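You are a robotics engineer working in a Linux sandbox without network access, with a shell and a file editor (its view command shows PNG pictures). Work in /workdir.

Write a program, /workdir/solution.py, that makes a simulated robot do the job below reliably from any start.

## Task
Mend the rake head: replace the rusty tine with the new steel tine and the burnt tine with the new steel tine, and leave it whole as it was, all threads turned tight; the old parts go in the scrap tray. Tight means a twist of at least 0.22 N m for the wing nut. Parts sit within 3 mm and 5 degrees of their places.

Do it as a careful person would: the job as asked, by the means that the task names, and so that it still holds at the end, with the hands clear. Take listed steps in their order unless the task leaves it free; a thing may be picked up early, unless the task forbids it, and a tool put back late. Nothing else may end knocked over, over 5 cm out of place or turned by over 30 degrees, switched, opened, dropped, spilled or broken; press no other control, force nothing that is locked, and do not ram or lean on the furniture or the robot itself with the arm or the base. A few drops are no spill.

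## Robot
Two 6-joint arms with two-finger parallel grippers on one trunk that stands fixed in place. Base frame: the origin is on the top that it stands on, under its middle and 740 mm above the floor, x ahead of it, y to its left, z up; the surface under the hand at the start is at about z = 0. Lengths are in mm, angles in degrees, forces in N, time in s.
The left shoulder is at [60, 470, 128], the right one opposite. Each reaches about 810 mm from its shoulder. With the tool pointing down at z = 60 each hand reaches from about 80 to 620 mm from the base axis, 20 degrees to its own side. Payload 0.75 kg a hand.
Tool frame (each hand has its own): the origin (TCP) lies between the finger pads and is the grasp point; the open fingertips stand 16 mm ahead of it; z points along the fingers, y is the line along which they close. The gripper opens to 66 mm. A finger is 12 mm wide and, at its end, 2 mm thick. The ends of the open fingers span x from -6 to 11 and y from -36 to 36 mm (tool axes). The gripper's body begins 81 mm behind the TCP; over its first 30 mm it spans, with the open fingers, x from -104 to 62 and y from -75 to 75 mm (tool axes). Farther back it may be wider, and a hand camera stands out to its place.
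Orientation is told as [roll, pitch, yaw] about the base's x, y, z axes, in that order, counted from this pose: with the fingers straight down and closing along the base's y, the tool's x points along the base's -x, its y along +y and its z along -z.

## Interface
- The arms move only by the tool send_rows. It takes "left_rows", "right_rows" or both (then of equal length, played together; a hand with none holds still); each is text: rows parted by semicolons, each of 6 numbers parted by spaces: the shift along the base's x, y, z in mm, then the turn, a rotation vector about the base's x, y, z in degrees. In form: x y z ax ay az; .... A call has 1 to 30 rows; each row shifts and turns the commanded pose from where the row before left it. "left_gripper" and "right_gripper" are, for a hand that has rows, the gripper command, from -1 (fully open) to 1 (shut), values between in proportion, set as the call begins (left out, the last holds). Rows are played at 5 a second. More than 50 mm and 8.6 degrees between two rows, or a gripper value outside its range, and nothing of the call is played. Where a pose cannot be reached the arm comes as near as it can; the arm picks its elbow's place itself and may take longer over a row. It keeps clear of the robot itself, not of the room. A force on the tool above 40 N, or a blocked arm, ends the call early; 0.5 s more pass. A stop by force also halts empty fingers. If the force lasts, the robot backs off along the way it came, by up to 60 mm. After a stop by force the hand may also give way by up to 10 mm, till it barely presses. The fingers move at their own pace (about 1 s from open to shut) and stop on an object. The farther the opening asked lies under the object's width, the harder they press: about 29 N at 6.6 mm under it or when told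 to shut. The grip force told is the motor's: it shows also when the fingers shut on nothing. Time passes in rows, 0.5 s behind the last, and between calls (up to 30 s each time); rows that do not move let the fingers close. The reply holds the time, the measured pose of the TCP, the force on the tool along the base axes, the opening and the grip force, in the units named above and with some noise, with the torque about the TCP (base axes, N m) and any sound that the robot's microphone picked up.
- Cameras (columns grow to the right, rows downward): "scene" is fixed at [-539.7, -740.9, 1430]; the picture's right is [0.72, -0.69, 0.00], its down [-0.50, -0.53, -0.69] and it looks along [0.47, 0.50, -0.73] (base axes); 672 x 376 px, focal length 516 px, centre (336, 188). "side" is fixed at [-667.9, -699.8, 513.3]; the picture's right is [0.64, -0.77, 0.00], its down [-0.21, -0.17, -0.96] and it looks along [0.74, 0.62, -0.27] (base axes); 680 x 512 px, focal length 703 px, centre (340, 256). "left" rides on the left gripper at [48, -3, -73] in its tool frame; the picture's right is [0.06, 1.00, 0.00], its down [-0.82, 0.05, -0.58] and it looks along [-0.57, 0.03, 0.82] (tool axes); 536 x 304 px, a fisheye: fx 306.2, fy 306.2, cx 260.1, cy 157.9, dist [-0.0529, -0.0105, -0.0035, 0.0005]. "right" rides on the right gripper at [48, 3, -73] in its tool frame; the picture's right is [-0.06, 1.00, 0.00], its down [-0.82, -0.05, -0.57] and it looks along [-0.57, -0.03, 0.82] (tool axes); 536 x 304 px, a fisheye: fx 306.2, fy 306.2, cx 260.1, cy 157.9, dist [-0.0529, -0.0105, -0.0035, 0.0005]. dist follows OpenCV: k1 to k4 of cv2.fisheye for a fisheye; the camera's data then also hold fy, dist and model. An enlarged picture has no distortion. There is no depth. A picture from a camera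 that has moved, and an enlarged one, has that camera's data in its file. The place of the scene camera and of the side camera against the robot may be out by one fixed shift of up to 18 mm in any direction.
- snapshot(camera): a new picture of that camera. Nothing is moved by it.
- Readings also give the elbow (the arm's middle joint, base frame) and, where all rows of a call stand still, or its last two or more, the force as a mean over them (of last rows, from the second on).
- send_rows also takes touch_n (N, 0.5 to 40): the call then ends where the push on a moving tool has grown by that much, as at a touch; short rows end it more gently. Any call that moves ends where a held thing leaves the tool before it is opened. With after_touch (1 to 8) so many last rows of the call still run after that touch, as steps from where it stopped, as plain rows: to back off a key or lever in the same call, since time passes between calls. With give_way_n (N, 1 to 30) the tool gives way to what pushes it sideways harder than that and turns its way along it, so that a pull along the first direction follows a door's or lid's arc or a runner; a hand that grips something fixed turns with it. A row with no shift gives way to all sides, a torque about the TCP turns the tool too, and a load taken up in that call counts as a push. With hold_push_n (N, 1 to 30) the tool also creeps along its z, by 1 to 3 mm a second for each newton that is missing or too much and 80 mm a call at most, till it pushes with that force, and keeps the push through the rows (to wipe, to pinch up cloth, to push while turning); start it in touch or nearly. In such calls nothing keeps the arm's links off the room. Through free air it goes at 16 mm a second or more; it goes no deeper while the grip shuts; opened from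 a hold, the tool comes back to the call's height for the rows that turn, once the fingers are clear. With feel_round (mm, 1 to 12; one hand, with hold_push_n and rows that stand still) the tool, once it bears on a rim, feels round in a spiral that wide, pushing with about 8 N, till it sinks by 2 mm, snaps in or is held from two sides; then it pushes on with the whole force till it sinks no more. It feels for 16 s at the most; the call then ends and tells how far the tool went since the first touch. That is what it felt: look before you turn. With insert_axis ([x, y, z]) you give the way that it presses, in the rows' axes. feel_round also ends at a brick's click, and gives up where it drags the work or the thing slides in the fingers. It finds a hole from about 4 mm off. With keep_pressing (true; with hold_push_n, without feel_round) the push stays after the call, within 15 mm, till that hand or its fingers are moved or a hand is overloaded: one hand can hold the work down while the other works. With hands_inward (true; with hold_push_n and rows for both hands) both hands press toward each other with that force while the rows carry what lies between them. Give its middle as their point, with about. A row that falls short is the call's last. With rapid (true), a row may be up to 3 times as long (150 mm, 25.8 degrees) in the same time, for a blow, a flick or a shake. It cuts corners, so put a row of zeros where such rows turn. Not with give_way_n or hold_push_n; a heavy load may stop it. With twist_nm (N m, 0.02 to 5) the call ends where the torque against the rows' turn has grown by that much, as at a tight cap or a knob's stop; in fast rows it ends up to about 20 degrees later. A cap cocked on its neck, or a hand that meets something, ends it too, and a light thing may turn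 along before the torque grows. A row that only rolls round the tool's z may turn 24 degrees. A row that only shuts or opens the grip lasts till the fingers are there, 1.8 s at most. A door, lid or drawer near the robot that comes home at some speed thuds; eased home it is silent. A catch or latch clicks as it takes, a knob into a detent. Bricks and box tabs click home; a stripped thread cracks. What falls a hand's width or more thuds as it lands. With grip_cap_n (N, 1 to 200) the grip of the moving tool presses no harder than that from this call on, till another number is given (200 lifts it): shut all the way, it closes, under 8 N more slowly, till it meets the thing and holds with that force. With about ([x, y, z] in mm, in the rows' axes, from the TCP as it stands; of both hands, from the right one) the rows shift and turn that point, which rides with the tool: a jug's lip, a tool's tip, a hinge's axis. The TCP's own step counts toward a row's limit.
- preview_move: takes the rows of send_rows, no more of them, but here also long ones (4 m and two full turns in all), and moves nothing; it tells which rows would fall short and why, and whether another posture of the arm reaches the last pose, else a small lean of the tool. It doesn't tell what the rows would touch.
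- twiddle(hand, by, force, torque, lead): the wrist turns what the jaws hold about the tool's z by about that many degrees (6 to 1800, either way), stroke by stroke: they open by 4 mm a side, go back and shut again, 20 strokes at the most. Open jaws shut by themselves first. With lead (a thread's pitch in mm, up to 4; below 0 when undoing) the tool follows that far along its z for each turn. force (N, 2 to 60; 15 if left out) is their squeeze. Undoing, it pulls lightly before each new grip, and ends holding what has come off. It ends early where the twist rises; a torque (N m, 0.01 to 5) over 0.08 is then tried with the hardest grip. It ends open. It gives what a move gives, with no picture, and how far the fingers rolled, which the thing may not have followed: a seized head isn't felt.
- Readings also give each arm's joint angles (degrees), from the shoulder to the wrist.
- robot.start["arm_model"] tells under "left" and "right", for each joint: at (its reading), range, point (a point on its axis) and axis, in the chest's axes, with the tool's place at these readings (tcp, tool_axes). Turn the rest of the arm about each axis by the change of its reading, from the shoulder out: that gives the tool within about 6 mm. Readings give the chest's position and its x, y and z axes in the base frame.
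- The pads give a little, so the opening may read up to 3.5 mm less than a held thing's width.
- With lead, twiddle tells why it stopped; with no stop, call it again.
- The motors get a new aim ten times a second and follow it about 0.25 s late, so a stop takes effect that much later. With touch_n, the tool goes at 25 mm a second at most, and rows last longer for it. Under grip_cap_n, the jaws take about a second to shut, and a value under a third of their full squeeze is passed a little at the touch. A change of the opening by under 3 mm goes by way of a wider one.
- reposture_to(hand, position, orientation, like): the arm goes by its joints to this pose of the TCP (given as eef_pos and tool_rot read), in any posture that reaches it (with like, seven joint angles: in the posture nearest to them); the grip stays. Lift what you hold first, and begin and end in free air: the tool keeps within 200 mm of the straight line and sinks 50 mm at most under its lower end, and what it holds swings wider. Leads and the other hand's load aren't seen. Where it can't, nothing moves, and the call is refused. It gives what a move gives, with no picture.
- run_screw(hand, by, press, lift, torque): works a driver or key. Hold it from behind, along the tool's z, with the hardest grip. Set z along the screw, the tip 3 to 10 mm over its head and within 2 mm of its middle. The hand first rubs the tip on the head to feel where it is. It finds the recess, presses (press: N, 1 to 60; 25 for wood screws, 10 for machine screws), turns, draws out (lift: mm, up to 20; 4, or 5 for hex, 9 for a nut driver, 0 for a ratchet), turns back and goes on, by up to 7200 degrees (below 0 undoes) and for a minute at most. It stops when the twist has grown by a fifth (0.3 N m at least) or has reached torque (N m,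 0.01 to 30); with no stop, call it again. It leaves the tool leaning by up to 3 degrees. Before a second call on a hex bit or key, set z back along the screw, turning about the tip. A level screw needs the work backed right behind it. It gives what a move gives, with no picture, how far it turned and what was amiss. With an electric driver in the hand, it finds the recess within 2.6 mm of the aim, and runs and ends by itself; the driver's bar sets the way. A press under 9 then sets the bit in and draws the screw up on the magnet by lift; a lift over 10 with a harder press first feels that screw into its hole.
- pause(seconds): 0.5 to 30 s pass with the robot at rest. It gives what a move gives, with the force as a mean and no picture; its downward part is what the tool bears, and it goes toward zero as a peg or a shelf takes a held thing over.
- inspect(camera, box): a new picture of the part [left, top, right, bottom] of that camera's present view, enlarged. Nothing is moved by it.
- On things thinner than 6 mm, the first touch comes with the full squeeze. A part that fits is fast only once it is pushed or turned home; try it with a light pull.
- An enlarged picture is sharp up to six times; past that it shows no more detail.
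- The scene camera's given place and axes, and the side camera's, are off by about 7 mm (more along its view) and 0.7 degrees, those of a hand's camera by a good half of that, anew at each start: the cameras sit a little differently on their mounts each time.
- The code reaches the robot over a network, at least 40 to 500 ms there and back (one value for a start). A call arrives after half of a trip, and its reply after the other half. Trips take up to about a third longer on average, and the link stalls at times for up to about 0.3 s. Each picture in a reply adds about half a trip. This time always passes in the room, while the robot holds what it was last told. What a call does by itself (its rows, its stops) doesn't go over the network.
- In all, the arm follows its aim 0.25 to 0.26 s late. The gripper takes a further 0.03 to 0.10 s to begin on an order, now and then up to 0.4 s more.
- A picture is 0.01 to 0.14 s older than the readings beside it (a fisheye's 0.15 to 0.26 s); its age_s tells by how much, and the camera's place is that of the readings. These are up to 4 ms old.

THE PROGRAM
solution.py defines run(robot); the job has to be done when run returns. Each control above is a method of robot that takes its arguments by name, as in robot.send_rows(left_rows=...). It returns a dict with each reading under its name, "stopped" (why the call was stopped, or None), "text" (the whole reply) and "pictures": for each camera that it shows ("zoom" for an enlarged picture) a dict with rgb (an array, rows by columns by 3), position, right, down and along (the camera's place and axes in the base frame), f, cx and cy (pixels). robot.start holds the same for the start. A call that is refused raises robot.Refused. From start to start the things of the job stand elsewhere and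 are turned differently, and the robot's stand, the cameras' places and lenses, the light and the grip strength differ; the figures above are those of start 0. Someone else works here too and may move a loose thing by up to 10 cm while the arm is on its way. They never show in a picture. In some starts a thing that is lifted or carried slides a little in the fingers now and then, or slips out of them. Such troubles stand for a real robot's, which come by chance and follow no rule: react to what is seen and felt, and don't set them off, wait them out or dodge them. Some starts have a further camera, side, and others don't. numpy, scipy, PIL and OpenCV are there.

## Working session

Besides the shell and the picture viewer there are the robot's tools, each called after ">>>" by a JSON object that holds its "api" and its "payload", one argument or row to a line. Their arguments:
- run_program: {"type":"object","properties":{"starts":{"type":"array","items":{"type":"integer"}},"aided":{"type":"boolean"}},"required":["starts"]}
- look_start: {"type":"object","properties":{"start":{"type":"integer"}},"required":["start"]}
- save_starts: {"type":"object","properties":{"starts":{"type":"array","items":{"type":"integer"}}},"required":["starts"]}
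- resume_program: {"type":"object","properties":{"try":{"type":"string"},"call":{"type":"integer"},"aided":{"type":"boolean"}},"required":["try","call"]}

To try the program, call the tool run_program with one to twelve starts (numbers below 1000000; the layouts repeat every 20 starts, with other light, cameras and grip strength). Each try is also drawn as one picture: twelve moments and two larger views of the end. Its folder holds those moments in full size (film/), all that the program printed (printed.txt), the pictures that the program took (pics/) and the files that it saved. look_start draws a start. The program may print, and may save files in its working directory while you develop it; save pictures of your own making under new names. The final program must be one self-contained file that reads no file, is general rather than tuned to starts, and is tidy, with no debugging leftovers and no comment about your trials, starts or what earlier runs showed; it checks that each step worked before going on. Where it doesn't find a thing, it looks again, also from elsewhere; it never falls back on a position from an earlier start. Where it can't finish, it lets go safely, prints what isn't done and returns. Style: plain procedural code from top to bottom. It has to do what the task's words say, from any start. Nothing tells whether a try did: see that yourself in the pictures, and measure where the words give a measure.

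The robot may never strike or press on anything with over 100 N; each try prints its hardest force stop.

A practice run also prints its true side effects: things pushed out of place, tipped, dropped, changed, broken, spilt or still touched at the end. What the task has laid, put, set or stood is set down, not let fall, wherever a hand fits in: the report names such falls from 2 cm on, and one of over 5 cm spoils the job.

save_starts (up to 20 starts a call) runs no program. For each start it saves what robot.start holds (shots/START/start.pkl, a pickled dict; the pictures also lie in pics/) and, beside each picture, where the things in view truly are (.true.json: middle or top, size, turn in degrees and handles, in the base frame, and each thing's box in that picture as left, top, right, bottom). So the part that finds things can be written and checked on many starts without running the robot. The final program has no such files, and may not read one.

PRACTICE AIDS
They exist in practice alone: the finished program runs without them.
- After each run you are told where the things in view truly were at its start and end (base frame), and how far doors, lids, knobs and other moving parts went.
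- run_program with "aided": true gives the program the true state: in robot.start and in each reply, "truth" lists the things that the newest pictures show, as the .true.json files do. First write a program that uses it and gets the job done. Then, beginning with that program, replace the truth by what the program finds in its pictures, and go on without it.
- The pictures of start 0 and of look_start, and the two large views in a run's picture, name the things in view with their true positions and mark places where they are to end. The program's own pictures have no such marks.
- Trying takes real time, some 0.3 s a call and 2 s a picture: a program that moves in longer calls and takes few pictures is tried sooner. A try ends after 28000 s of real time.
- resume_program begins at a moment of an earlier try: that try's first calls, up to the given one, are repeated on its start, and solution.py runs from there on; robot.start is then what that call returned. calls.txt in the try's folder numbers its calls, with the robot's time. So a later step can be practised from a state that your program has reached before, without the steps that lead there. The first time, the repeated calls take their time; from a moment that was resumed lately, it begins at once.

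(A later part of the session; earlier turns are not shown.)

>>> {"api": "run_program", "payload": {
  "starts": [160,165,146,174],
  "aided": true
}}

```text
start 160: the program ran to its end; ended at 1130 s after 363 calls; force stops 0; side effects: none; picture: runs/024_start160/film.png
truly, at the start (base frame, mm): steel tine middle [310.0, 280.0, 72.0], turned -90.0 degrees; steel tine middle [310.0, 240.0, 72.0], turned -90.0 degrees; steel tine middle [310.0, 200.0, 72.0], turned -90.0 degrees; steel tine middle [310.0, 160.0, 72.0], turned -90.0 degrees; steel tine middle [310.0, 120.0, 72.0], turned -90.0 degrees; steel tine middle [286.0, 474.0, 79.0], turned -90.0 degrees; steel tine middle [310.0, 40.0, 72.0], turned -90.0 degrees; steel tine middle [286.0, 418.0, 79.0], turned -90.0 degrees; steel tine middle [310.0, -40.0, 72.0], turned -90.0 degrees; steel tine middle [310.0, -80.0, 72.0], turned -90.0 degrees; keeper strip middle [310.0, 100.0, 127.0], turned -90.0 degrees; wing nut middle [310.0, 260.0, 144.0], turned -90.0 degrees; wing nut middle [310.0, 100.0, 144.0], turned -90.0 degrees; wing nut middle [310.0, -60.0, 144.0], turned -90.0 degrees; rusty tine middle [310.0, 80.0, 72.0], turned -90.0 degrees; burnt tine middle [310.0, 0.0, 72.0], turned -90.0 degrees
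truly, at the end (base frame, mm): steel tine middle [310.0, 280.0, 72.0], turned -90.0 degrees; steel tine middle [310.0, 240.0, 72.0], turned -90.0 degrees; steel tine middle [310.0, 200.0, 72.0], turned -90.0 degrees; steel tine middle [310.0, 160.0, 72.0], turned -90.0 degrees; steel tine middle [310.0, 120.0, 72.0], turned -90.0 degrees; steel tine middle [286.0, 474.0, 79.0], turned -90.0 degrees; steel tine middle [310.0, 40.0, 72.0], turned -90.0 degrees; steel tine middle [256.0, 184.0, 5.0], turned 5.0 degrees; steel tine middle [310.0, -40.0, 72.0], turned -90.0 degrees; steel tine middle [310.0, -80.0, 72.0], turned -90.0 degrees; keeper strip middle [310.0, 100.0, 127.0], turned -90.0 degrees; wing nut middle [310.0, 260.0, 144.0], turned -90.0 degrees; wing nut middle [310.0, 100.0, 144.0], turned -90.0 degrees; wing nut middle [310.0, -60.0, 144.0], turned -90.0 degrees; rusty tine middle [310.0, 80.0, 72.0], turned -90.0 degrees; burnt tine middle [310.0, 0.0, 72.0], turned -90.0 degrees
93 trouble: a part had to be moved into the open
115 trouble: a part lies out of reach
139 trouble: a part had to be moved into the open
161 trouble: a part lies out of reach
203 trouble: a part lies out of reach
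262 trouble: a part is nowhere to be seen
310 trouble: a part lies out of reach
357 trouble: a part lies out of reach
357 GAVE UP get_tine
363 The rake head is mended.

start 165: the program ran to its end; ended at 1029 s after 381 calls; force stops 0; side effects: none; picture: runs/024_start165/film.png
truly, at the start (base frame, mm): steel tine middle [260.0, 240.0, 72.0], turned -90.0 degrees; steel tine middle [260.0, 200.0, 72.0], turned -90.0 degrees; steel tine middle [260.0, 160.0, 72.0], turned -90.0 degrees; steel tine middle [260.0, 120.0, 72.0], turned -90.0 degrees; steel tine middle [236.0, 474.0, 79.0], turned -90.0 degrees; steel tine middle [260.0, 40.0, 72.0], turned -90.0 degrees; steel tine middle [236.0, 418.0, 79.0], turned -90.0 degrees; steel tine middle [260.0, -40.0, 72.0], turned -90.0 degrees; steel tine middle [260.0, -80.0, 72.0], turned -90.0 degrees; keeper strip middle [260.0, 100.0, 127.0], turned -90.0 degrees; wing nut middle [260.0, 260.0, 144.0], turned -90.0 degrees; wing nut middle [260.0, 100.0, 144.0], turned -90.0 degrees; wing nut middle [260.0, -60.0, 144.0], turned -90.0 degrees; rusty tine middle [260.0, 80.0, 72.0], turned -90.0 degrees; burnt tine middle [260.0, 0.0, 72.0], turned -90.0 degrees; scrap tray top [260.0, -265.0, 4.0], turned -90.0 degrees
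truly, at the end (base frame, mm): steel tine middle [260.0, 200.0, 72.0], turned -90.0 degrees; steel tine middle [260.0, 160.0, 72.0], turned -90.0 degrees; steel tine middle [260.0, 120.0, 72.0], turned -90.0 degrees; steel tine middle [53.0, -163.0, 5.0], turned -90.0 degrees; steel tine middle [260.0, 40.0, 72.0], turned -90.0 degrees; steel tine middle [236.0, 418.0, 79.0], turned -90.0 degrees; steel tine middle [260.0, -40.0, 72.0], turned -90.0 degrees; steel tine middle [260.0, -80.0, 72.0], turned -90.0 degrees; keeper strip middle [260.0, 100.0, 127.0], turned -90.0 degrees; wing nut middle [260.0, 260.0, 144.0], turned -90.0 degrees; wing nut middle [260.0, 100.0, 144.0], turned -90.0 degrees; wing nut middle [260.0, -60.0, 144.0], turned -90.0 degrees; rusty tine middle [260.0, 80.0, 72.0], turned -90.0 degrees; burnt tine middle [260.0, 0.0, 72.0], turned -90.0 degrees; scrap tray top [260.0, -265.0, 4.0], turned -90.0 degrees; scrap tray middle [260.0, -265.0, 15.0], turned -90.0 degrees
56 trouble: a part had to be moved into the open
113 trouble: a part had to be moved into the open
181 trouble: a part had to be moved into the open
196 trouble: the left hand has no free way
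233 trouble: the left hand has no free way
271 trouble: the left hand has no free way
310 trouble: the left hand has no free way
345 trouble: the left hand has no free way
381 trouble: the left hand has no free way
381 Not done: replacing the rusty tine, replacing the burnt tine, putting the keeper strip back, tightening the wing nuts.

start 146: the program ran to its end; ended at 1059 s after 459 calls; force stops 0; side effects: none; picture: runs/024_start146/film.png
truly, at the start (base frame, mm): steel tine middle [236.0, 422.0, 78.0], turned -85.0 degrees; steel tine middle [236.0, 368.0, 79.0], turned -90.0 degrees; keeper strip middle [260.0, 50.0, 127.0], turned -90.0 degrees; wing nut middle [260.0, 210.0, 144.0], turned -90.0 degrees; wing nut middle [260.0, 50.0, 144.0], turned -90.0 degrees; wing nut middle [260.0, -110.0, 144.0], turned -90.0 degrees; scrap tray top [260.0, -315.0, 4.0], turned -90.0 degrees; rake beam middle [325.0, 50.0, 114.0], turned -90.0 degrees; scrap tray middle [260.0, -315.0, 15.0], turned -90.0 degrees
truly, at the end (base frame, mm): steel tine middle [260.0, 230.0, 72.0], turned -90.0 degrees; steel tine middle [260.0, 190.0, 72.0], turned -90.0 degrees; steel tine middle [260.0, 150.0, 72.0], turned -90.0 degrees; steel tine middle [260.0, 110.0, 72.0], turned -90.0 degrees; steel tine middle [236.0, 422.0, 78.0], turned -85.0 degrees; steel tine middle [60.0, -148.0, 5.0], turned -178.0 degrees; steel tine middle [260.0, -90.0, 72.0], turned -90.0 degrees; steel tine middle [260.0, -130.0, 72.0], turned -90.0 degrees; keeper strip middle [260.0, 50.0, 127.0], turned -90.0 degrees; wing nut middle [260.0, 210.0, 144.0], turned -90.0 degrees; wing nut middle [260.0, 50.0, 144.0], turned -90.0 degrees; wing nut middle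 [260.0, -110.0, 144.0], turned -90.0 degrees; scrap tray top [260.0, -315.0, 4.0], turned -90.0 degrees; scrap tray middle [260.0, -315.0, 15.0], turned -90.0 degrees; rake beam middle [325.0, 50.0, 114.0], turned -90.0 degrees; leaflet middle [578.0, 388.0, 133.0], turned -100.0 degrees
62 trouble: a part had to be moved into the open
121 trouble: a part had to be moved into the open
201 trouble: a tine does not show in the jaws
288 trouble: a part had to be moved into the open
327 trouble: the left hand has no free way
360 trouble: the left hand has no free way
392 trouble: the left hand has no free way
425 trouble: the left hand has no free way
459 trouble: the left hand has no free way
459 Not done: replacing the rusty tine, replacing the burnt tine, putting the keeper strip back, tightening the wing nuts.

start 174: the program ran to its end; ended at 1230 s after 357 calls; force stops 0; side effects: none; picture: runs/024_start174/film.png
truly, at the start (base frame, mm): steel tine middle [260.0, 330.0, 72.0], turned -90.0 degrees; steel tine middle [260.0, 290.0, 72.0], turned -90.0 degrees; steel tine middle [260.0, 250.0, 72.0], turned -90.0 degrees; steel tine middle [260.0, 210.0, 72.0], turned -90.0 degrees; steel tine middle [260.0, 170.0, 72.0], turned -90.0 degrees; steel tine middle [236.0, 524.0, 79.0], turned -90.0 degrees; steel tine middle [260.0, 90.0, 72.0], turned -90.0 degrees; steel tine middle [236.0, 468.0, 79.0], turned -90.0 degrees; steel tine middle [260.0, 10.0, 72.0], turned -90.0 degrees; keeper strip middle [260.0, 150.0, 127.0], turned -90.0 degrees; wing nut middle [260.0, 310.0, 144.0], turned -90.0 degrees; wing nut middle [260.0, 150.0, 144.0], turned -90.0 degrees; wing nut middle [260.0, -10.0, 144.0], turned -90.0 degrees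; rusty tine middle [260.0, 130.0, 72.0], turned -90.0 degrees; burnt tine middle [260.0, 50.0, 72.0], turned -90.0 degrees; scrap tray top [260.0, -215.0, 4.0], turned -90.0 degrees
truly, at the end (base frame, mm): steel tine middle [259.0, 331.0, 72.0], turned -90.0 degrees; steel tine middle [259.0, 291.0, 72.0], turned -90.0 degrees; steel tine middle [259.0, 251.0, 72.0], turned -90.0 degrees; steel tine middle [259.0, 211.0, 72.0], turned -90.0 degrees; steel tine middle [259.0, 171.0, 72.0], turned -90.0 degrees; steel tine middle [236.0, 524.0, 79.0], turned -90.0 degrees; steel tine middle [260.0, 91.0, 72.0], turned -90.0 degrees; steel tine middle [236.0, 468.0, 79.0], turned -90.0 degrees; steel tine middle [260.0, 11.0, 72.0], turned -90.0 degrees; steel tine middle [260.0, -29.0, 72.0], turned -90.0 degrees; keeper strip middle [259.0, 151.0, 127.0], turned -90.0 degrees; wing nut middle [162.0, 162.0, 7.0], turned -54.0 degrees; wing nut middle [259.0, 151.0, 144.0], turned -90.0 degrees; wing nut middle [260.0, -9.0, 144.0], turned -90.0 degrees; rusty tine middle [259.0, 131.0, 72.0], turned -90.0 degrees; burnt tine middle [260.0, 51.0, 72.0], turned -90.0 degrees
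113 trouble: a part had to be moved into the open
173 trouble: a part had to be moved into the open
291 trouble: a part is nowhere to be seen
357 trouble: a part is nowhere to be seen
357 Not done: replacing the rusty tine, replacing the burnt tine, putting the keeper strip back, tightening the wing nuts.
```

```bash
cd /workdir; for s in 165 146; do echo == $s; grep -E "====|PRINT|STOP|   in |END|TESTDROP|streaks|examined|held |choice|fish_out|lower_and|straighten|grip 0|lay_tine" runs/024_start$s/trace.txt | cut -c1-170 | awk '$1>20' | head -90; done
```

```text
== 165
  21    held [4.27 0.27 6.6 ] [ 0.92 -0.71  0.  ] pitch -0.7
  22 TESTDROP first new tine <204.3 238.9 170.7 y-89.8 t0.2> X -62 Y 137
  31 ==== step 3 get_tine first new tine clock 72 real 98
  35  streaks view35 0.80<188.0 298.0 0.0 y12.0 t0.0> 0.31<182.0 344.0 0.0 y-0.0 t0.0>
  37   streaks view37 0.70<186.0 300.0 0.0 y12.0 t0.0>
  38    examined [188. 298.   0.] <177.2 344.7 7.1 y93.8 t89.2>
  40   choice 28 None
  40   fish_out first new tine
  42    choice 54 left <166.8 313.2 17.3 y-106.5 t25.0>
  51    grip 0 <166.6 314.5 18.5 y-106.3 t24.9> F[ 0.7  1.3 -0.2] Tz-0.03 w5.7
  52    lower_and_release left
  56  PRINT trouble: a part had to be moved into the open
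  56     in attempt:2326 > get_tine:2355 > fetch_tine:2124 > pick_up_tine:2046 > grasp_for:1404 > require:1035
  67   streaks view67 0.92<70.0 224.0 0.0 y-0.0 t0.0> 0.33<68.0 270.0 0.0 y12.0 t0.0>
  68    examined [ 75.34 265.38  -0.  ] <70.3 271.6 7.8 y18.5 t88.4>
  70   choice 28 left <70.4 263.8 19.7 y-89.0 t0.0>
  78   grip 0 <74.6 263.7 17.3 y-89.9 t0.1> F[-1.4 -0.5  0.8] Tz0.08 w11.4
  80     held [ 6.36  0.18 11.79] [  0.06 -84.6    0.05] pitch -84.6
  81    held [ 6.25  0.22 11.35] [ -0.02 -80.15  -0.01] pitch -80.2
  83 TESTDROP first new tine <197.4 213.7 99.9 y91.1 t9.9> X -71 Y 111
  92 ==== step 4 get_tine first new tine clock 216 real 271
  96  streaks view96 0.83<196.0 256.0 0.0 y-0.0 t0.0> 0.33<200.0 210.0 0.0 y12.0 t0.0>
  98   streaks view98 0.78<194.0 252.0 0.0 y-0.0 t0.0>
  99    examined [196. 256.   0.] <196.1 208.7 9.6 y116.3 t87.5>
 101   choice 28 None
 101   fish_out first new tine
 103    choice 54 left <178.6 213.7 19.4 y120.6 t25.0>
 112    grip 0 <179.2 208.6 21.4 y120.7 t25.3> F[ 0.8  2.8 -1.9] Tz-0.07 w0.0
 113  PRINT trouble: a part had to be moved into the open
 113     in attempt:2326 > get_tine:2355 > fetch_tine:2124 > pick_up_tine:2046 > grasp_for:1404 > require:1035
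 125  streaks view125 0.65<184.0 250.0 0.0 y168.0 t0.0>
 127   streaks view127 0.68<184.0 252.0 0.0 y162.0 t0.0>
 128    examined [184. 250.   0.] <173.2 209.4 8.3 y-133.8 t88.3>
 130   choice 28 left <172.9 208.6 19.0 y74.1 t45.0>
 143   grip 0 <174.5 209.2 18.0 y74.0 t45.0> F[-1.   0.4  1.2] Tz0.07 w11.4
 145     held [10.04  0.15  6.53] [ -0.04 -43.09  -0.01] pitch -43.1
 146    held [10.1   0.13  6.38] [ -0.08 -43.07  -0.03] pitch -43.1
 147 TESTDROP first new tine <202.1 136.8 100.5 y-89.4 t25.0> X -65 Y 34
 156 ==== step 5 get_tine first new tine clock 401 real 497
 160  streaks view160 0.97<200.0 96.0 0.0 y-0.0 t0.0> 0.34<196.0 142.0 0.0 y12.0 t0.0>
 162   streaks view162 0.89<202.0 96.0 0.0 y-0.0 t0.0> 0.31<206.0 142.0 0.0 y168.0 t0.0>
 163    examined [200.  96.   0.] <202.9 143.9 6.2 y42.8 t87.7>
 165   choice 28 None
 165   fish_out first new tine
 167    choice 54 right <187.3 66.7 18.3 y60.8 t45.0>
 176    grip 0 <184.5 60.8 17.1 y61.4 t45.1> F[ 0.9  2.6 -0.1] Tz0.04 w5.7
 177    lower_and_release right
 181  PRINT trouble: a part had to be moved into the open
 181     in attempt:2326 > get_tine:2355 > fetch_tine:2124 > pick_up_tine:2046 > grasp_for:1404 > require:1035
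 192   streaks view192 0.89<54.0 -134.0 0.0 y-0.0 t0.0> 0.31<58.0 -88.0 0.0 y168.0 t0.0>
 193    examined [  34.13 -110.14   -0.  ] <55.7 -86.8 6.6 y42.2 t87.3>
 195   choice 28 left <55.8 -94.6 18.4 y-89.4 t0.0>
 196  PRINT trouble: the left hand has no free way
 196     in attempt:2326 > get_tine:2355 > fetch_tine:2124 > pick_up_tine:2049 > travel:1153 > require:1035
 204   choice 28 right <55.8 -97.6 17.2 y90.6 t45.0>
 215   grip 0 <52.7 -98.0 15.8 y90.4 t44.7> F[ 1.4  1.1 -0.3] Tz-0.01 w11.4
 217     held [-1.05 -0.01 18.88] [ -0.35 131.84   0.85] pitch 131.8
 220    held [-3.6  -0.07 22.22] [ -0.22 133.89   0.62] pitch 133.9
 220  lay_tine_down right first new tine <60.0 -160.0 0.0 y90.0 t0.0>
 230   choice 28 None
 230   fish_out first new tine
 232    choice 54 left <74.6 -150.7 19.8 y-91.5 t25.0>
 233  PRINT trouble: the left hand has no free way
 233     in attempt:2326 > get_tine:2355 > fetch_tine:2127 > pick_up_tine:2046 > grasp_for:1403 > fish_out:1434 > travel:1153 > require:1035
 241   choice 28 right <59.3 -124.6 19.2 y88.5 t0.0>
 253   grip 0 <58.3 -125.7 19.8 y89.1 t0.1> F[ 0.1 -1.8  0.9] Tz0.03 w11.4
 255     held [-0.78  0.2  13.13] [ 0.13 85.76 -0.12] pitch 85.8
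 258    held [-2.81  0.09 16.17] [ 0.38 80.94 -0.36] pitch 80.9
 258  lay_tine_down right first new tine <60.0 -160.0 0.0 y90.0 t0.0>
 268   choice 28 None
 268   fish_out first new tine
 270    choice 54 left <76.8 -144.3 19.8 y-91.1 t25.0>
 271  PRINT trouble: the left hand has no free way
 271     in attempt:2326 > get_tine:2355 > fetch_tine:2127 > pick_up_tine:2046 > grasp_for:1403 > fish_out:1434 > travel:1153 > require:1035
 279   choice 28 right <61.3 -118.4 19.4 y88.9 t0.0>
 292   grip 0 <62.3 -117.9 19.4 y89.4 t0.1> F[-1.  -4.4 -0.6] Tz-0.03 w11.4
 294     held [-0.35  0.03 14.15] [-0.76 81.44  0.72] pitch 81.4
 297    held [-0.88 -0.03 15.24] [-0.61 80.89  0.74] pitch 80.9
 297  lay_tine_down right first new tine <60.0 -160.0 0.0 y90.0 t0.0>
 307   choice 28 None
 307   fish_out first new tine
 309    choice 54 left <76.6 -142.5 19.5 y-92.1 t25.0>
 310  PRINT trouble: the left hand has no free way
 310     in attempt:2326 > get_tine:2355 > fetch_tine:2127 > pick_up_tine:2046 > grasp_for:1403 > fish_out:1434 > travel:1153 > require:1035
 318   choice 28 right <61.5 -116.2 18.9 y87.9 t0.0>
 327   grip 0 <60.6 -115.1 20.3 y89.0 t0.4> F[-0.6  2.2 -0.1] Tz-0.03 w11.4
 329     held [ 1.15  0.25 12.87] [-0.18 86.98  0.17] pitch 87.0
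 332    held [-0.99  0.08 16.  ] [ 0.05 81.52 -0.03] pitch 81.5
 332  lay_tine_down right first new tine <60.0 -160.0 0.0 y90.0 t0.0>
 342   choice 28 None
== 146
  22   grip 0 <238.1 358.8 133.1 y-90.6 t0.6> F[-0.6 -1.7  0.7] Tz0.11 w11.4
  24    held [2.79 0.33 4.69] [ 0.61 -0.47 -0.  ] pitch -0.5
  25 TESTDROP first new tine <209.5 168.7 172.6 y-90.7 t0.1> X -45 Y 126
  34 ==== step 3 get_tine first new tine clock 65 real 87
  38  streaks view38 0.90<192.0 232.0 0.0 y12.0 t0.0>
  40   streaks view40 0.83<190.0 228.0 0.0 y12.0 t0.0> 0.33<184.0 274.0 0.0 y-0.0 t0.0>
  41    examined [192. 232.   0.] <180.6 273.4 7.2 y-62.8 t88.8>
  43   choice 28 None
  43   fish_out first new tine
  45    choice 54 left <168.9 257.5 17.9 y134.3 t0.0>
  57    grip 0 <173.4 255.1 19.0 y132.7 t1.5> F[-2.1  2.1 -0.1] Tz-0.11 w13.8
  58    lower_and_release left
  62  PRINT trouble: a part had to be moved into the open
  62     in attempt:2326 > get_tine:2355 > fetch_tine:2124 > pick_up_tine:2046 > grasp_for:1404 > require:1035
  73   streaks view73 0.89<74.0 282.0 0.0 y-0.0 t0.0> 0.31<78.0 236.0 0.0 y12.0 t0.0>
  74    examined [ 56.64 235.19   0.  ] <74.2 239.2 6.5 y-135.1 t87.4>
  76   choice 28 left <74.2 241.4 18.3 y-90.1 t0.0>
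  86   grip 0 <73.9 240.2 21.1 y-90.6 t0.2> F[ 0.2 -1.1  0.6] Tz0.09 w11.4
  88     held [-3.24  0.2  13.8 ] [ 0.03 85.26 -0.03] pitch 85.3
  89    held [-4.75  0.3  15.69] [-0.81 80.54  0.75] pitch 80.5
  90 TESTDROP first new tine <192.9 103.4 97.8 y-90.8 t4.4> X -64 Y 61
  99 ==== step 4 get_tine first new tine clock 201 real 248
 103  streaks view103 0.92<194.0 148.0 0.0 y-0.0 t0.0> 0.35<198.0 102.0 0.0 y12.0 t0.0>
 105   streaks view105 0.89<194.0 146.0 0.0 y-0.0 t0.0>
 106    examined [194. 148.   0.] <194.9 101.9 8.7 y125.6 t87.3>
 108   choice 28 None
 108   fish_out first new tine
 110    choice 54 left <178.8 154.1 20.6 y-60.7 t45.0>
 116    grip 0 <177.7 153.2 20.8 y-60.9 t45.4> F[-0.5  0.6  1.2] Tz-0.09 w5.7
 117    lower_and_release left
 121  PRINT trouble: a part had to be moved into the open
 121     in attempt:2326 > get_tine:2355 > fetch_tine:2124 > pick_up_tine:2046 > grasp_for:1404 > require:1035
 132   streaks view132 0.91<74.0 242.0 0.0 y-0.0 t0.0> 0.30<70.0 196.0 0.0 y168.0 t0.0>
 133    examined [ 63.98 212.26  -0.  ] <72.8 197.2 6.5 y119.7 t89.3>
 135   choice 28 left <72.9 199.4 18.5 y-90.4 t0.0>
 146   grip 0 <74.0 197.8 18.6 y-89.9 t0.2> F[ 1.  -0.6 -0.3] Tz-0.08 w11.4
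 148     held [-2.16  0.27 11.59] [ 0.12 86.66 -0.12] pitch 86.7
 149    held [-2.18  0.24 11.63] [ 0.09 86.37 -0.1 ] pitch 86.4
 149  straighten_tine left first new tine 2
 153     held [1.68 0.33 7.15] [-0.07  4.84 -0.01] pitch 4.8
 154 TESTDROP first new tine <216.9 169.9 172.5 y-90.7 t0.4> X -44 Y 127
 163 ==== step 5 get_tine first new tine clock 360 real 455
 167  streaks view167 0.42<166.0 242.0 0.0 y90.0 t0.0>
 169   streaks view169 0.79<136.0 240.0 0.0 y90.0 t0.0>
 170    examined [166. 242.   0.] None
 172  streaks view172 0.71<130.0 240.0 0.0 y90.0 t0.0>
 174   streaks view174 0.86<120.0 240.0 0.0 y90.0 t0.0> 0.31<166.0 236.0 0.0 y78.0 t0.0>
 175    examined [130. 240.   0.] None
 177  streaks view177
 179  streaks view179
 181  streaks view181 0.30<268.0 540.0 0.0 y168.0 t0.0>
 183  streaks view183
 185  streaks view185 0.85<136.0 242.0 0.0 y90.0 t0.0> 0.33<90.0 238.0 0.0 y102.0 t0.0>
 187   streaks view187 0.89<132.0 242.0 0.0 y90.0 t0.0>
 188    examined [136. 242.   0.] <86.6 242.9 8.9 y53.2 t88.0>
 190   choice 28 left <88.8 242.9 20.7 y179.0 t0.0>
 199   grip 0 <88.6 241.1 20.9 y179.1 t0.3> F[ 0.4 -3.1 -0.7] Tz0.10 w11.4
 200     STOP stopped in row 13 (left hand): the held thing left the tool; the commanded pose is now the measured one
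 201  PRINT trouble: a tine does not show in the jaws
 201     in attempt:2326 > get_tine:2355 > fetch_tine:2124 > pick_up_tine:2057 > see_held_tine:1979 > require:1035
 212  streaks view212 0.70<116.0 236.0 0.0 y90.0 t0.0> 0.33<70.0 240.0 0.0 y78.0 t0.0>
 214   streaks view214 0.85<114.0 234.0 0.0 y90.0 t0.0>
 215    examined [116. 236.   0.] None
 217   streaks view217 0.89<114.0 234.0 0.0 y90.0 t0.0> 0.34<68.0 238.0 0.0 y78.0 t0.0>
 218    examined [ 70. 240.   0.] None
 220  streaks view220 0.72<112.0 234.0 0.0 y90.0 t0.0>
 222  streaks view222 0.39<148.0 234.0 0.0 y90.0 t0.0>
 224   streaks view224 0.85<122.0 234.0 0.0 y90.0 t0.0>
 225    examined [148. 234.   0.] None
 227  streaks view227
 229  streaks view229 0.33<262.0 516.0 0.0 y-0.0 t0.0>
 231  streaks view231
 233  streaks view233 0.84<118.0 236.0 0.0 y90.0 t0.0>
 235   streaks view235 0.89<116.0 236.0 0.0 y90.0 t0.0> 0.36<70.0 232.0 0.0 y102.0 t0.0>
 236    examined [118. 236.   0.] <69.1 235.7 7.7 y134.2 t88.3>
 238   choice 28 left <76.9 235.8 19.6 y0.8 t0.0>
 249   grip 0 <76.0 233.9 19.0 y1.0 t0.3> F[-1.4 -0.1 -0.3] Tz0.05 w11.4
 251     held [ 8.34  0.28 12.19] [ -0.12 -84.61  -0.12] pitch -84.6
 252    held [ 8.33  0.27 12.13] [ -0.16 -83.52  -0.15] pitch -83.5
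 253 TESTDROP first new tine <186.5 203.9 99.9 y-91.0 t6.5> X -72 Y 162
 262 ==== step 6 get_tine first new tine clock 604 real 817
 266  streaks view266 0.90<184.0 170.0 0.0 y-0.0 t0.0>
 268   streaks view268 0.78<184.0 166.0 0.0 y-0.0 t0.0>
 269    examined [184. 170.   0.] <185.3 213.4 10.3 y-13.3 t87.7>
 271   choice 28 None
 271   fish_out first new tine
 273    choice 54 right <166.1 135.6 20.2 y-121.3 t25.0>
 282    grip 0 <156.0 140.0 33.9 y-120.6 t26.6> F[-0.9  0.3 -0.5] Tz-0.01 w5.7
 283    lower_and_release right
 286       STOP stopped in row 23 (right hand): the force on the tool changed by as much as was asked; the commanded pose now 
```

```bash
cd /workdir; for s in 160 174; do echo == $s; grep -E "====|PRINT|STOP|END|TESTDROP|streaks|examined|held |choice|fish_out|lower_and|straighten|grip 0|lay_tine|of 30" runs/024_start$s/trace.txt | cut -c1-170 | awk '$1>20 && $1<295' | head -100; done
```

```text
== 160
  21   grip 0 <281.4 413.5 131.5 y-89.6 t0.5> F[ 2.7 -1.7  1.1] Tz0.06 w11.4
  23    held [5.78 0.24 3.67] [ 0.27 -0.41  0.02] pitch -0.4
  24 TESTDROP first new tine <258.8 223.1 171.3 y-89.1 t0.3> X -51 Y 123
  33 ==== step 3 get_tine first new tine clock 74 real 95
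  37  streaks view37 0.61<210.0 250.0 0.0 y60.0 t0.0>
  39   streaks view39 0.81<202.0 252.0 0.0 y60.0 t0.0> 0.36<158.0 272.0 0.0 y72.0 t0.0>
  40    examined [210. 250.   0.] None
  42  streaks view42 0.85<200.0 252.0 0.0 y60.0 t0.0> 0.34<158.0 270.0 0.0 y72.0 t0.0>
  44   streaks view44 0.79<200.0 252.0 0.0 y60.0 t0.0>
  45    examined [158. 270.   0.] <160.9 275.0 5.7 y-20.2 t89.2>
  47   choice 28 left <162.9 273.9 17.6 y151.9 t0.0>
  59   grip 0 <159.8 273.3 18.0 y152.8 t0.4> F[-1.3  0.5  0. ] Tz0.03 w11.4
  61     held [-3.53  0.   13.19] [-0.2  84.37  0.19] pitch 84.4
  62    held [-4.16 -0.   14.27] [-0.16 83.83  0.17] pitch 83.8
  63 TESTDROP first new tine <244.0 135.2 100.7 y-89.6 t3.4> X -64 Y 37
  72 ==== step 4 get_tine first new tine clock 173 real 221
  76  streaks view76 0.77<252.0 176.0 0.0 y6.0 t0.0>
  78   streaks view78 0.88<252.0 178.0 0.0 y6.0 t0.0> 0.30<252.0 132.0 0.0 y174.0 t0.0>
  79    examined [252. 176.   0.] <256.3 135.5 9.1 y-140.2 t87.1>
  81   choice 28 None
  81   fish_out first new tine
  83    choice 54 None
  85    choice 20 left <246.8 192.7 19.4 y94.1 t30.0>
  92    grip 0 <243.4 188.1 22.1 y94.3 t30.2> F[-0.5 -2.6 -0.7] Tz0.13 w0.0
  93  PRINT trouble: a part had to be moved into the open
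 104  streaks view104 0.77<250.0 182.0 0.0 y-0.0 t0.0> 0.34<250.0 136.0 0.0 y174.0 t0.0>
 106   streaks view106 0.88<252.0 182.0 0.0 y6.0 t0.0> 0.34<252.0 136.0 0.0 y174.0 t0.0>
 107    examined [250. 182.   0.] <256.5 136.3 8.7 y-166.4 t86.8>
 109   choice 28 None
 109   fish_out first new tine
 111    choice 54 None
 113    choice 20 None
 115    choice 54 None
 115  PRINT trouble: a part lies out of reach
 115     in attempt:2326 > get_tine:2355 > fetch_tine:2124 > pick_up_tine:2046 > grasp_for:1403 > fish_out:1431 > expect:1344 > require:1035
 125   streaks view125 0.84<252.0 182.0 0.0 y6.0 t0.0> 0.35<252.0 136.0 0.0 y174.0 t0.0>
 126    examined [256.54 136.27   0.  ] <257.0 135.5 8.0 y146.2 t88.2>
 128   choice 28 None
 128   fish_out first new tine
 130    choice 54 None
 132    choice 20 left <246.6 212.1 19.0 y-86.3 t30.0>
 138    grip 0 <245.3 210.3 22.2 y-86.4 t30.3> F[ 0.4 -1.2  0.3] Tz0.08 w0.0
 139  PRINT trouble: a part had to be moved into the open
 150  streaks view150 0.85<252.0 182.0 0.0 y6.0 t0.0> 0.34<252.0 136.0 0.0 y174.0 t0.0>
 152   streaks view152 0.86<252.0 184.0 0.0 y6.0 t0.0> 0.37<252.0 138.0 0.0 y174.0 t0.0>
 153    examined [252. 182.   0.] <256.6 137.0 8.5 y-142.3 t86.8>
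 155   choice 28 None
 155   fish_out first new tine
 157    choice 54 None
 159    choice 20 None
 161    choice 54 None
 161  PRINT trouble: a part lies out of reach
 161     in attempt:2326 > get_tine:2355 > fetch_tine:2124 > pick_up_tine:2046 > grasp_for:1403 > fish_out:1431 > expect:1344 > require:1035
 171   streaks view171 0.86<252.0 184.0 0.0 y6.0 t0.0> 0.36<252.0 138.0 0.0 y174.0 t0.0>
 172    examined [256.63 136.99   0.  ] <257.3 136.2 7.6 y164.3 t88.2>
 174  streaks view174 0.84<252.0 180.0 0.0 y-0.0 t0.0> 0.31<252.0 134.0 0.0 y174.0 t0.0>
 176   streaks view176 0.87<252.0 182.0 0.0 y-0.0 t0.0> 0.35<252.0 136.0 0.0 y174.0 t0.0>
 177    examined [252. 180.   0.] <256.6 137.0 9.3 y-179.2 t86.6>
 179  streaks view179 0.72<250.0 172.0 0.0 y-0.0 t0.0>
 181  streaks view181
 183  streaks view183 0.86<252.0 184.0 0.0 y6.0 t0.0> 0.34<252.0 138.0 0.0 y174.0 t0.0>
 185  streaks view185 0.77<252.0 180.0 0.0 y6.0 t0.0> 0.32<252.0 134.0 0.0 y174.0 t0.0>
 187  streaks view187 0.77<252.0 182.0 0.0 y-0.0 t0.0> 0.33<252.0 136.0 0.0 y174.0 t0.0>
 189  streaks view189 0.79<252.0 182.0 0.0 y6.0 t0.0> 0.32<252.0 136.0 0.0 y174.0 t0.0>
 191   streaks view191 0.80<254.0 182.0 0.0 y-0.0 t0.0>
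 192    examined [252. 182.   0.] <257.0 137.4 8.9 y-171.8 t85.4>
 194   streaks view194 0.70<254.0 168.0 0.0 y-0.0 t0.0>
 195    examined [252. 136.   0.] <258.5 223.0 10.1 y1.1 t84.6>
 197   choice 28 None
 197   fish_out first new tine
 199    choice 54 None
 201    choice 20 None
 203    choice 54 None
 203  PRINT trouble: a part lies out of reach
 203     in attempt:2326 > get_tine:2355 > fetch_tine:2124 > pick_up_tine:2046 > grasp_for:1403 > fish_out:1431 > expect:1344 > require:1035
 213   streaks view213 0.83<250.0 182.0 0.0 y-0.0 t0.0> 0.35<250.0 136.0 0.0 y174.0 t0.0>
 214    examined [258.49 222.98   0.  ] <254.6 136.0 9.7 y-163.9 t87.8>
 216  streaks view216 0.79<250.0 182.0 0.0 y6.0 t0.0> 0.35<250.0 136.0 0.0 y174.0 t0.0>
 218   streaks view218 0.87<250.0 182.0 0.0 y6.0 t0.0> 0.32<252.0 136.0 0.0 y174.0 t0.0>
 219    examined [250. 182.   0.] <255.1 136.3 9.2 y173.6 t87.0>
 221   streaks view221 0.83<252.0 180.0 0.0 y6.0 t0.0> 0.32<252.0 134.0 0.0 y174.0 t0.0>
 222    examined [250. 136.   0.] <255.6 135.5 7.5 y-157.9 t88.1>
 224  streaks view224 0.77<248.0 182.0 0.0 y-0.0 t0.0>
 226  streaks view226 0.74<324.0 384.0 0.0 y90.0 t0.0>
 228   streaks view228 0.78<252.0 172.0 0.0 y-0.0 t0.0>
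 228    examined [324. 384.   0.] None
 230  streaks view230 0.80<252.0 182.0 0.0 y6.0 t0.0> 0.35<252.0 136.0 0.0 y174.0 t0.0>
 232  streaks view232 0.79<250.0 178.0 0.0 y-0.0 t0.0> 0.33<250.0 132.0 0.0 y174.0 t0.0>
 234  streaks view234 0.80<252.0 178.0 0.0 y-0.0 t0.0>
 236  streaks view236 0.75<252.0 178.0 0.0 y6.0 t0.0>
 238   streaks view238 0.84<252.0 182.0 0.0 y-0.0 t0.0> 0.33<252.0 136.0 0.0 y174.0 t0.0>
 239    examined [252. 178.   0.] <256.6 135.7 7.9 y168.7 t86.2>
 241  streaks view241 0.61<312.0 380.0 0.0 y90.0 t0.0>
 243   streaks view243
 243    examined [312. 380.   0.] None
 246  streaks view246 0.43<290.0 370.0 0.0 y90.0 t0.0>
 248   streaks view248
 248    examined [290. 370.   0.] None
 251  streaks view251 0.62<250.0 176.0 0.0 y-0.0 t0.0>
 253  streaks view253 0.71<252.0 176.0 0.0 y-0.0 t0.0>
== 174
  82      held [-0.22  0.08 21.18] [-0.02  0.76 -0.76] pitch 0.8
  83 TESTDROP ('nut', 160) <197.2 249.3 194.8 y-89.9 t0.3> X -60 Y 91
  91 ==== step 3 get_nut [nut,160] clock 218 real 296
  95  streaks view95 0.81<192.0 250.0 0.0 y90.0 t0.0> 0.44<206.0 -100.0 0.0 y36.0 t0.0> 0.37<186.0 482.0 0.0 y-0.0 t0.0>
  97   streaks view97 0.81<192.0 248.0 0.0 y90.0 t0.0>
  98   spot view98 NUT FOUND 0.63 of 30 <190.0 248.9 -0.7 y-89.5 t1.2> shift [-0.92 -2.   -0.7 ] [ 0.53 -1.07  0.46]
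  98    examined [192. 250.   0.] <190.0 248.9 -0.7 y-89.5 t1.2>
 100   choice 54 None
 100   fish_out [nut,160]
 102    choice 54 left <179.4 236.9 18.3 y-33.1 t25.0>
 108    grip 0 <178.7 232.0 20.3 y-32.9 t25.5> F[-1.4  2.1  0.6] Tz0.01 w14.8
 109    lower_and_release left
 113  PRINT trouble: a part had to be moved into the open
 124   streaks view124 0.68<76.0 250.0 0.0 y18.0 t0.0>
 125   spot view125 NUT FOUND 0.56 of 30 <75.1 248.6 0.6 y22.8 t0.4> shift [-1.28 -1.07  0.62] [-0.44 -0.01  4.79]
 125    examined [ 94.55 252.79   0.  ] <75.1 248.6 0.6 y22.8 t0.4>
 127   choice 54 left <75.1 248.7 21.6 y-157.2 t0.0>
 135   grip 0 <74.0 249.3 20.1 y-158.1 t0.1> F[-0.2  1.8 -0.4] Tz0.01 w38.0
 137     held [-0.1   0.13 20.53] [ -0.99   0.54 179.02] pitch -0.6
 138 TESTDROP ('nut', 160) <200.3 218.1 195.2 y-90.2 t0.5> X -61 Y 69
 146 ==== step 4 get_nut [nut,160] clock 384 real 511
 150  streaks view150 0.98<192.0 234.0 0.0 y90.0 t0.0>
 152   streaks view152 0.98<192.0 234.0 0.0 y90.0 t0.0>
 153   spot view153 NUT FOUND 0.49 of 30 <185.9 242.1 14.1 y-79.3 t59.0> shift [-2.38 -6.12  0.83] [-8.5   0.89 -6.66]
 153    examined [192. 234.   0.] <185.9 242.1 14.1 y-79.3 t59.0>
 155   choice 54 None
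 155   fish_out [nut,160]
 157    choice 54 None
 159    choice 20 None
 161    choice 54 left <185.4 234.4 20.4 y-20.1 t25.0>
 168    grip 0 <183.8 233.7 21.5 y-20.4 t25.4> F[ 2.6 -0.5  0.2] Tz0.01 w11.6
 169    lower_and_release left
 173  PRINT trouble: a part had to be moved into the open
 184   streaks view184 0.92<74.0 248.0 0.0 y-0.0 t0.0>
 185   spot view185 NUT FOUND 0.57 of 30 <80.3 246.8 8.2 y178.9 t89.4> shift [-0.16  1.22  3.67] [ 1.09 -0.34  1.4 ]
 185    examined [ 82.67 247.99   0.  ] <80.3 246.8 8.2 y178.9 t89.4>
 187   choice 54 left <59.7 247.1 20.1 y-1.1 t50.0>
 196   grip 0 <59.0 248.9 20.1 y-1.0 t50.1> F[0.1 0.  0.6] Tz0.08 w37.6
 198     held [-3.75 -0.21 23.39] [  56.44   -7.01 -153.79] pitch -40.2
 200     held [-3.72 -0.55 23.8 ] [  55.53   -5.92 -153.41] pitch -39.5
 208   choice 54 left <75.0 244.3 21.2 y-77.2 t0.0>
 216   grip 0 <74.8 243.8 20.4 y-78.3 t0.3> F[-0.6 -0.7  0.5] Tz0.05 w38.0
 218     held [-2.17 -0.08 21.02] [ -1.6   -0.45 179.16] pitch -1.0
 219 TESTDROP ('nut', 160) <211.6 158.8 194.9 y-89.8 t0.2> X -46 Y 8
 227 ==== step 5 get_nut [nut,160] clock 589 real 795
 231  streaks view231 0.74<158.0 160.0 0.0 y36.0 t0.0> 0.60<224.0 418.0 0.0 y144.0 t0.0> 0.33<188.0 474.0 0.0 y-0.0 t0.0>
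 233   streaks view233 0.79<158.0 160.0 0.0 y36.0 t0.0>
 234   spot view234 NUT NONE 0.47 of 30 <152.5 154.6 11.8 y36.4 t58.0> shift [-0.6  -1.14  2.36] [-0.14  1.96 -0.48]
 234    examined [158. 160.   0.] None
 236   streaks view236 0.61<154.0 162.0 0.0 y18.0 t0.0>
 236    examined [224. 418.   0.] None
 238  streaks view238 0.57<186.0 158.0 0.0 y18.0 t0.0>
 240   streaks view240 0.87<158.0 158.0 0.0 y36.0 t0.0>
 241   spot view241 NUT NONE 0.47 of 30 <152.3 153.8 11.9 y36.4 t58.2> shift [-0.98 -0.04  2.85] [ 0.26  1.78 -1.15]
 241    examined [186. 158.   0.] None
 243  streaks view243
 245  streaks view245
 247  streaks view247 0.42<216.0 416.0 0.0 y162.0 t0.0> 0.35<180.0 470.0 0.0 y162.0 t0.0>
 249  streaks view249 0.72<268.0 420.0 0.0 y90.0 t0.0>
 251   streaks view251 0.35<196.0 164.0 0.0 y144.0 t0.0>
 251    examined [268. 420.   0.] None
 253  streaks view253 0.74<158.0 166.0 0.0 y-0.0 t0.0>
 255   streaks view255 0.62<154.0 164.0 0.0 y18.0 t0.0>
 256   spot view256 NUT NONE 0.46 of 30 <152.9 154.7 15.6 y36.1 t59.4> shift [-4.1  -6.01  0.95] [4.91 0.46 5.37]
 256    examined [158. 166.   0.] None
 258  streaks view258 0.39<190.0 472.0 0.0 y90.0 t0.0>
 261  streaks view261 0.70<284.0 418.0 0.0 y18.0 t0.0> 0.65<162.0 154.0 0.0 y72.0 t0.0>
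 263   streaks view263 0.36<156.0 160.0 0.0 y-0.0 t0.0>
 263    examined [162. 154.   0.] None
 265   streaks view265
 265    examined [284. 418.   0.] None
 268  streaks view268 0.60<194.0 132.0 0.0 y-0.0 t0.0>
 271   streaks view271 0.84<158.0 158.0 0.0 y36.0 t0.0>
 272   spot view272 NUT NONE 0.47 of 30 <152.2 153.4 12.7 y36.6 t58.1> shift [-1.51 -0.33  2.18] [-0.17  1.92 -0.9 ]
 272    examined [194. 132.   0.] None
 275  streaks view275
 277  streaks view277 0.74<192.0 70.0 0.0 y144.0 t0.0>
 280   streaks view280 0.76<160.0 154.0 0.0 y54.0 t0.0> 0.53<214.0 414.0 0.0 y144.0 t0.0>
 280    examined [192.  70.   0.] None
 283  streaks view283
 285  streaks view285
 288  streaks view288 0.36<372.0 190.0 0.0 y162.0 t0.0>
 291   streaks view291
 291    examined [372. 190.   0.] None
 291  PRINT trouble: a part is nowhere to be seen
```

```bash
cd /workdir; wc -l src/*.py; cat dev/build.sh; ls runs | tail -5
```

```text
    93 src/a_base.py
   135 src/a_shapes.py
   194 src/b_model.py
   433 src/c_sight.py
   309 src/d_move.py
   309 src/e_bearings.py
   279 src/f_nuts.py
   169 src/g_strip.py
   288 src/h_tines.py
   106 src/y_run.py
  2315 total
#!/bin/bash
# build.sh final | build.sh dev [resume.pkl|-] [extra.py]
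cd /workdir
cat src/[a-y]*.py > solution.py
if [ "$1" != final ]; then
  if [ -n "$2" ] && [ "$2" != - ]; then echo -e "\nRESUME = '$(realpath $2)'" >> solution.py; else echo -e "\nRESUME = None" >> solution.py; fi
  echo "TOP = '$(cat dev/top.txt)'.split()" >> solution.py
  [ -n "$3" ] && cat $3 >> solution.py
  cat dev/harness.py >> solution.py
fi
python3 -m py_compile solution.py && wc -l solution.py
023_start174
024_start146
024_start160
024_start165
024_start174
```

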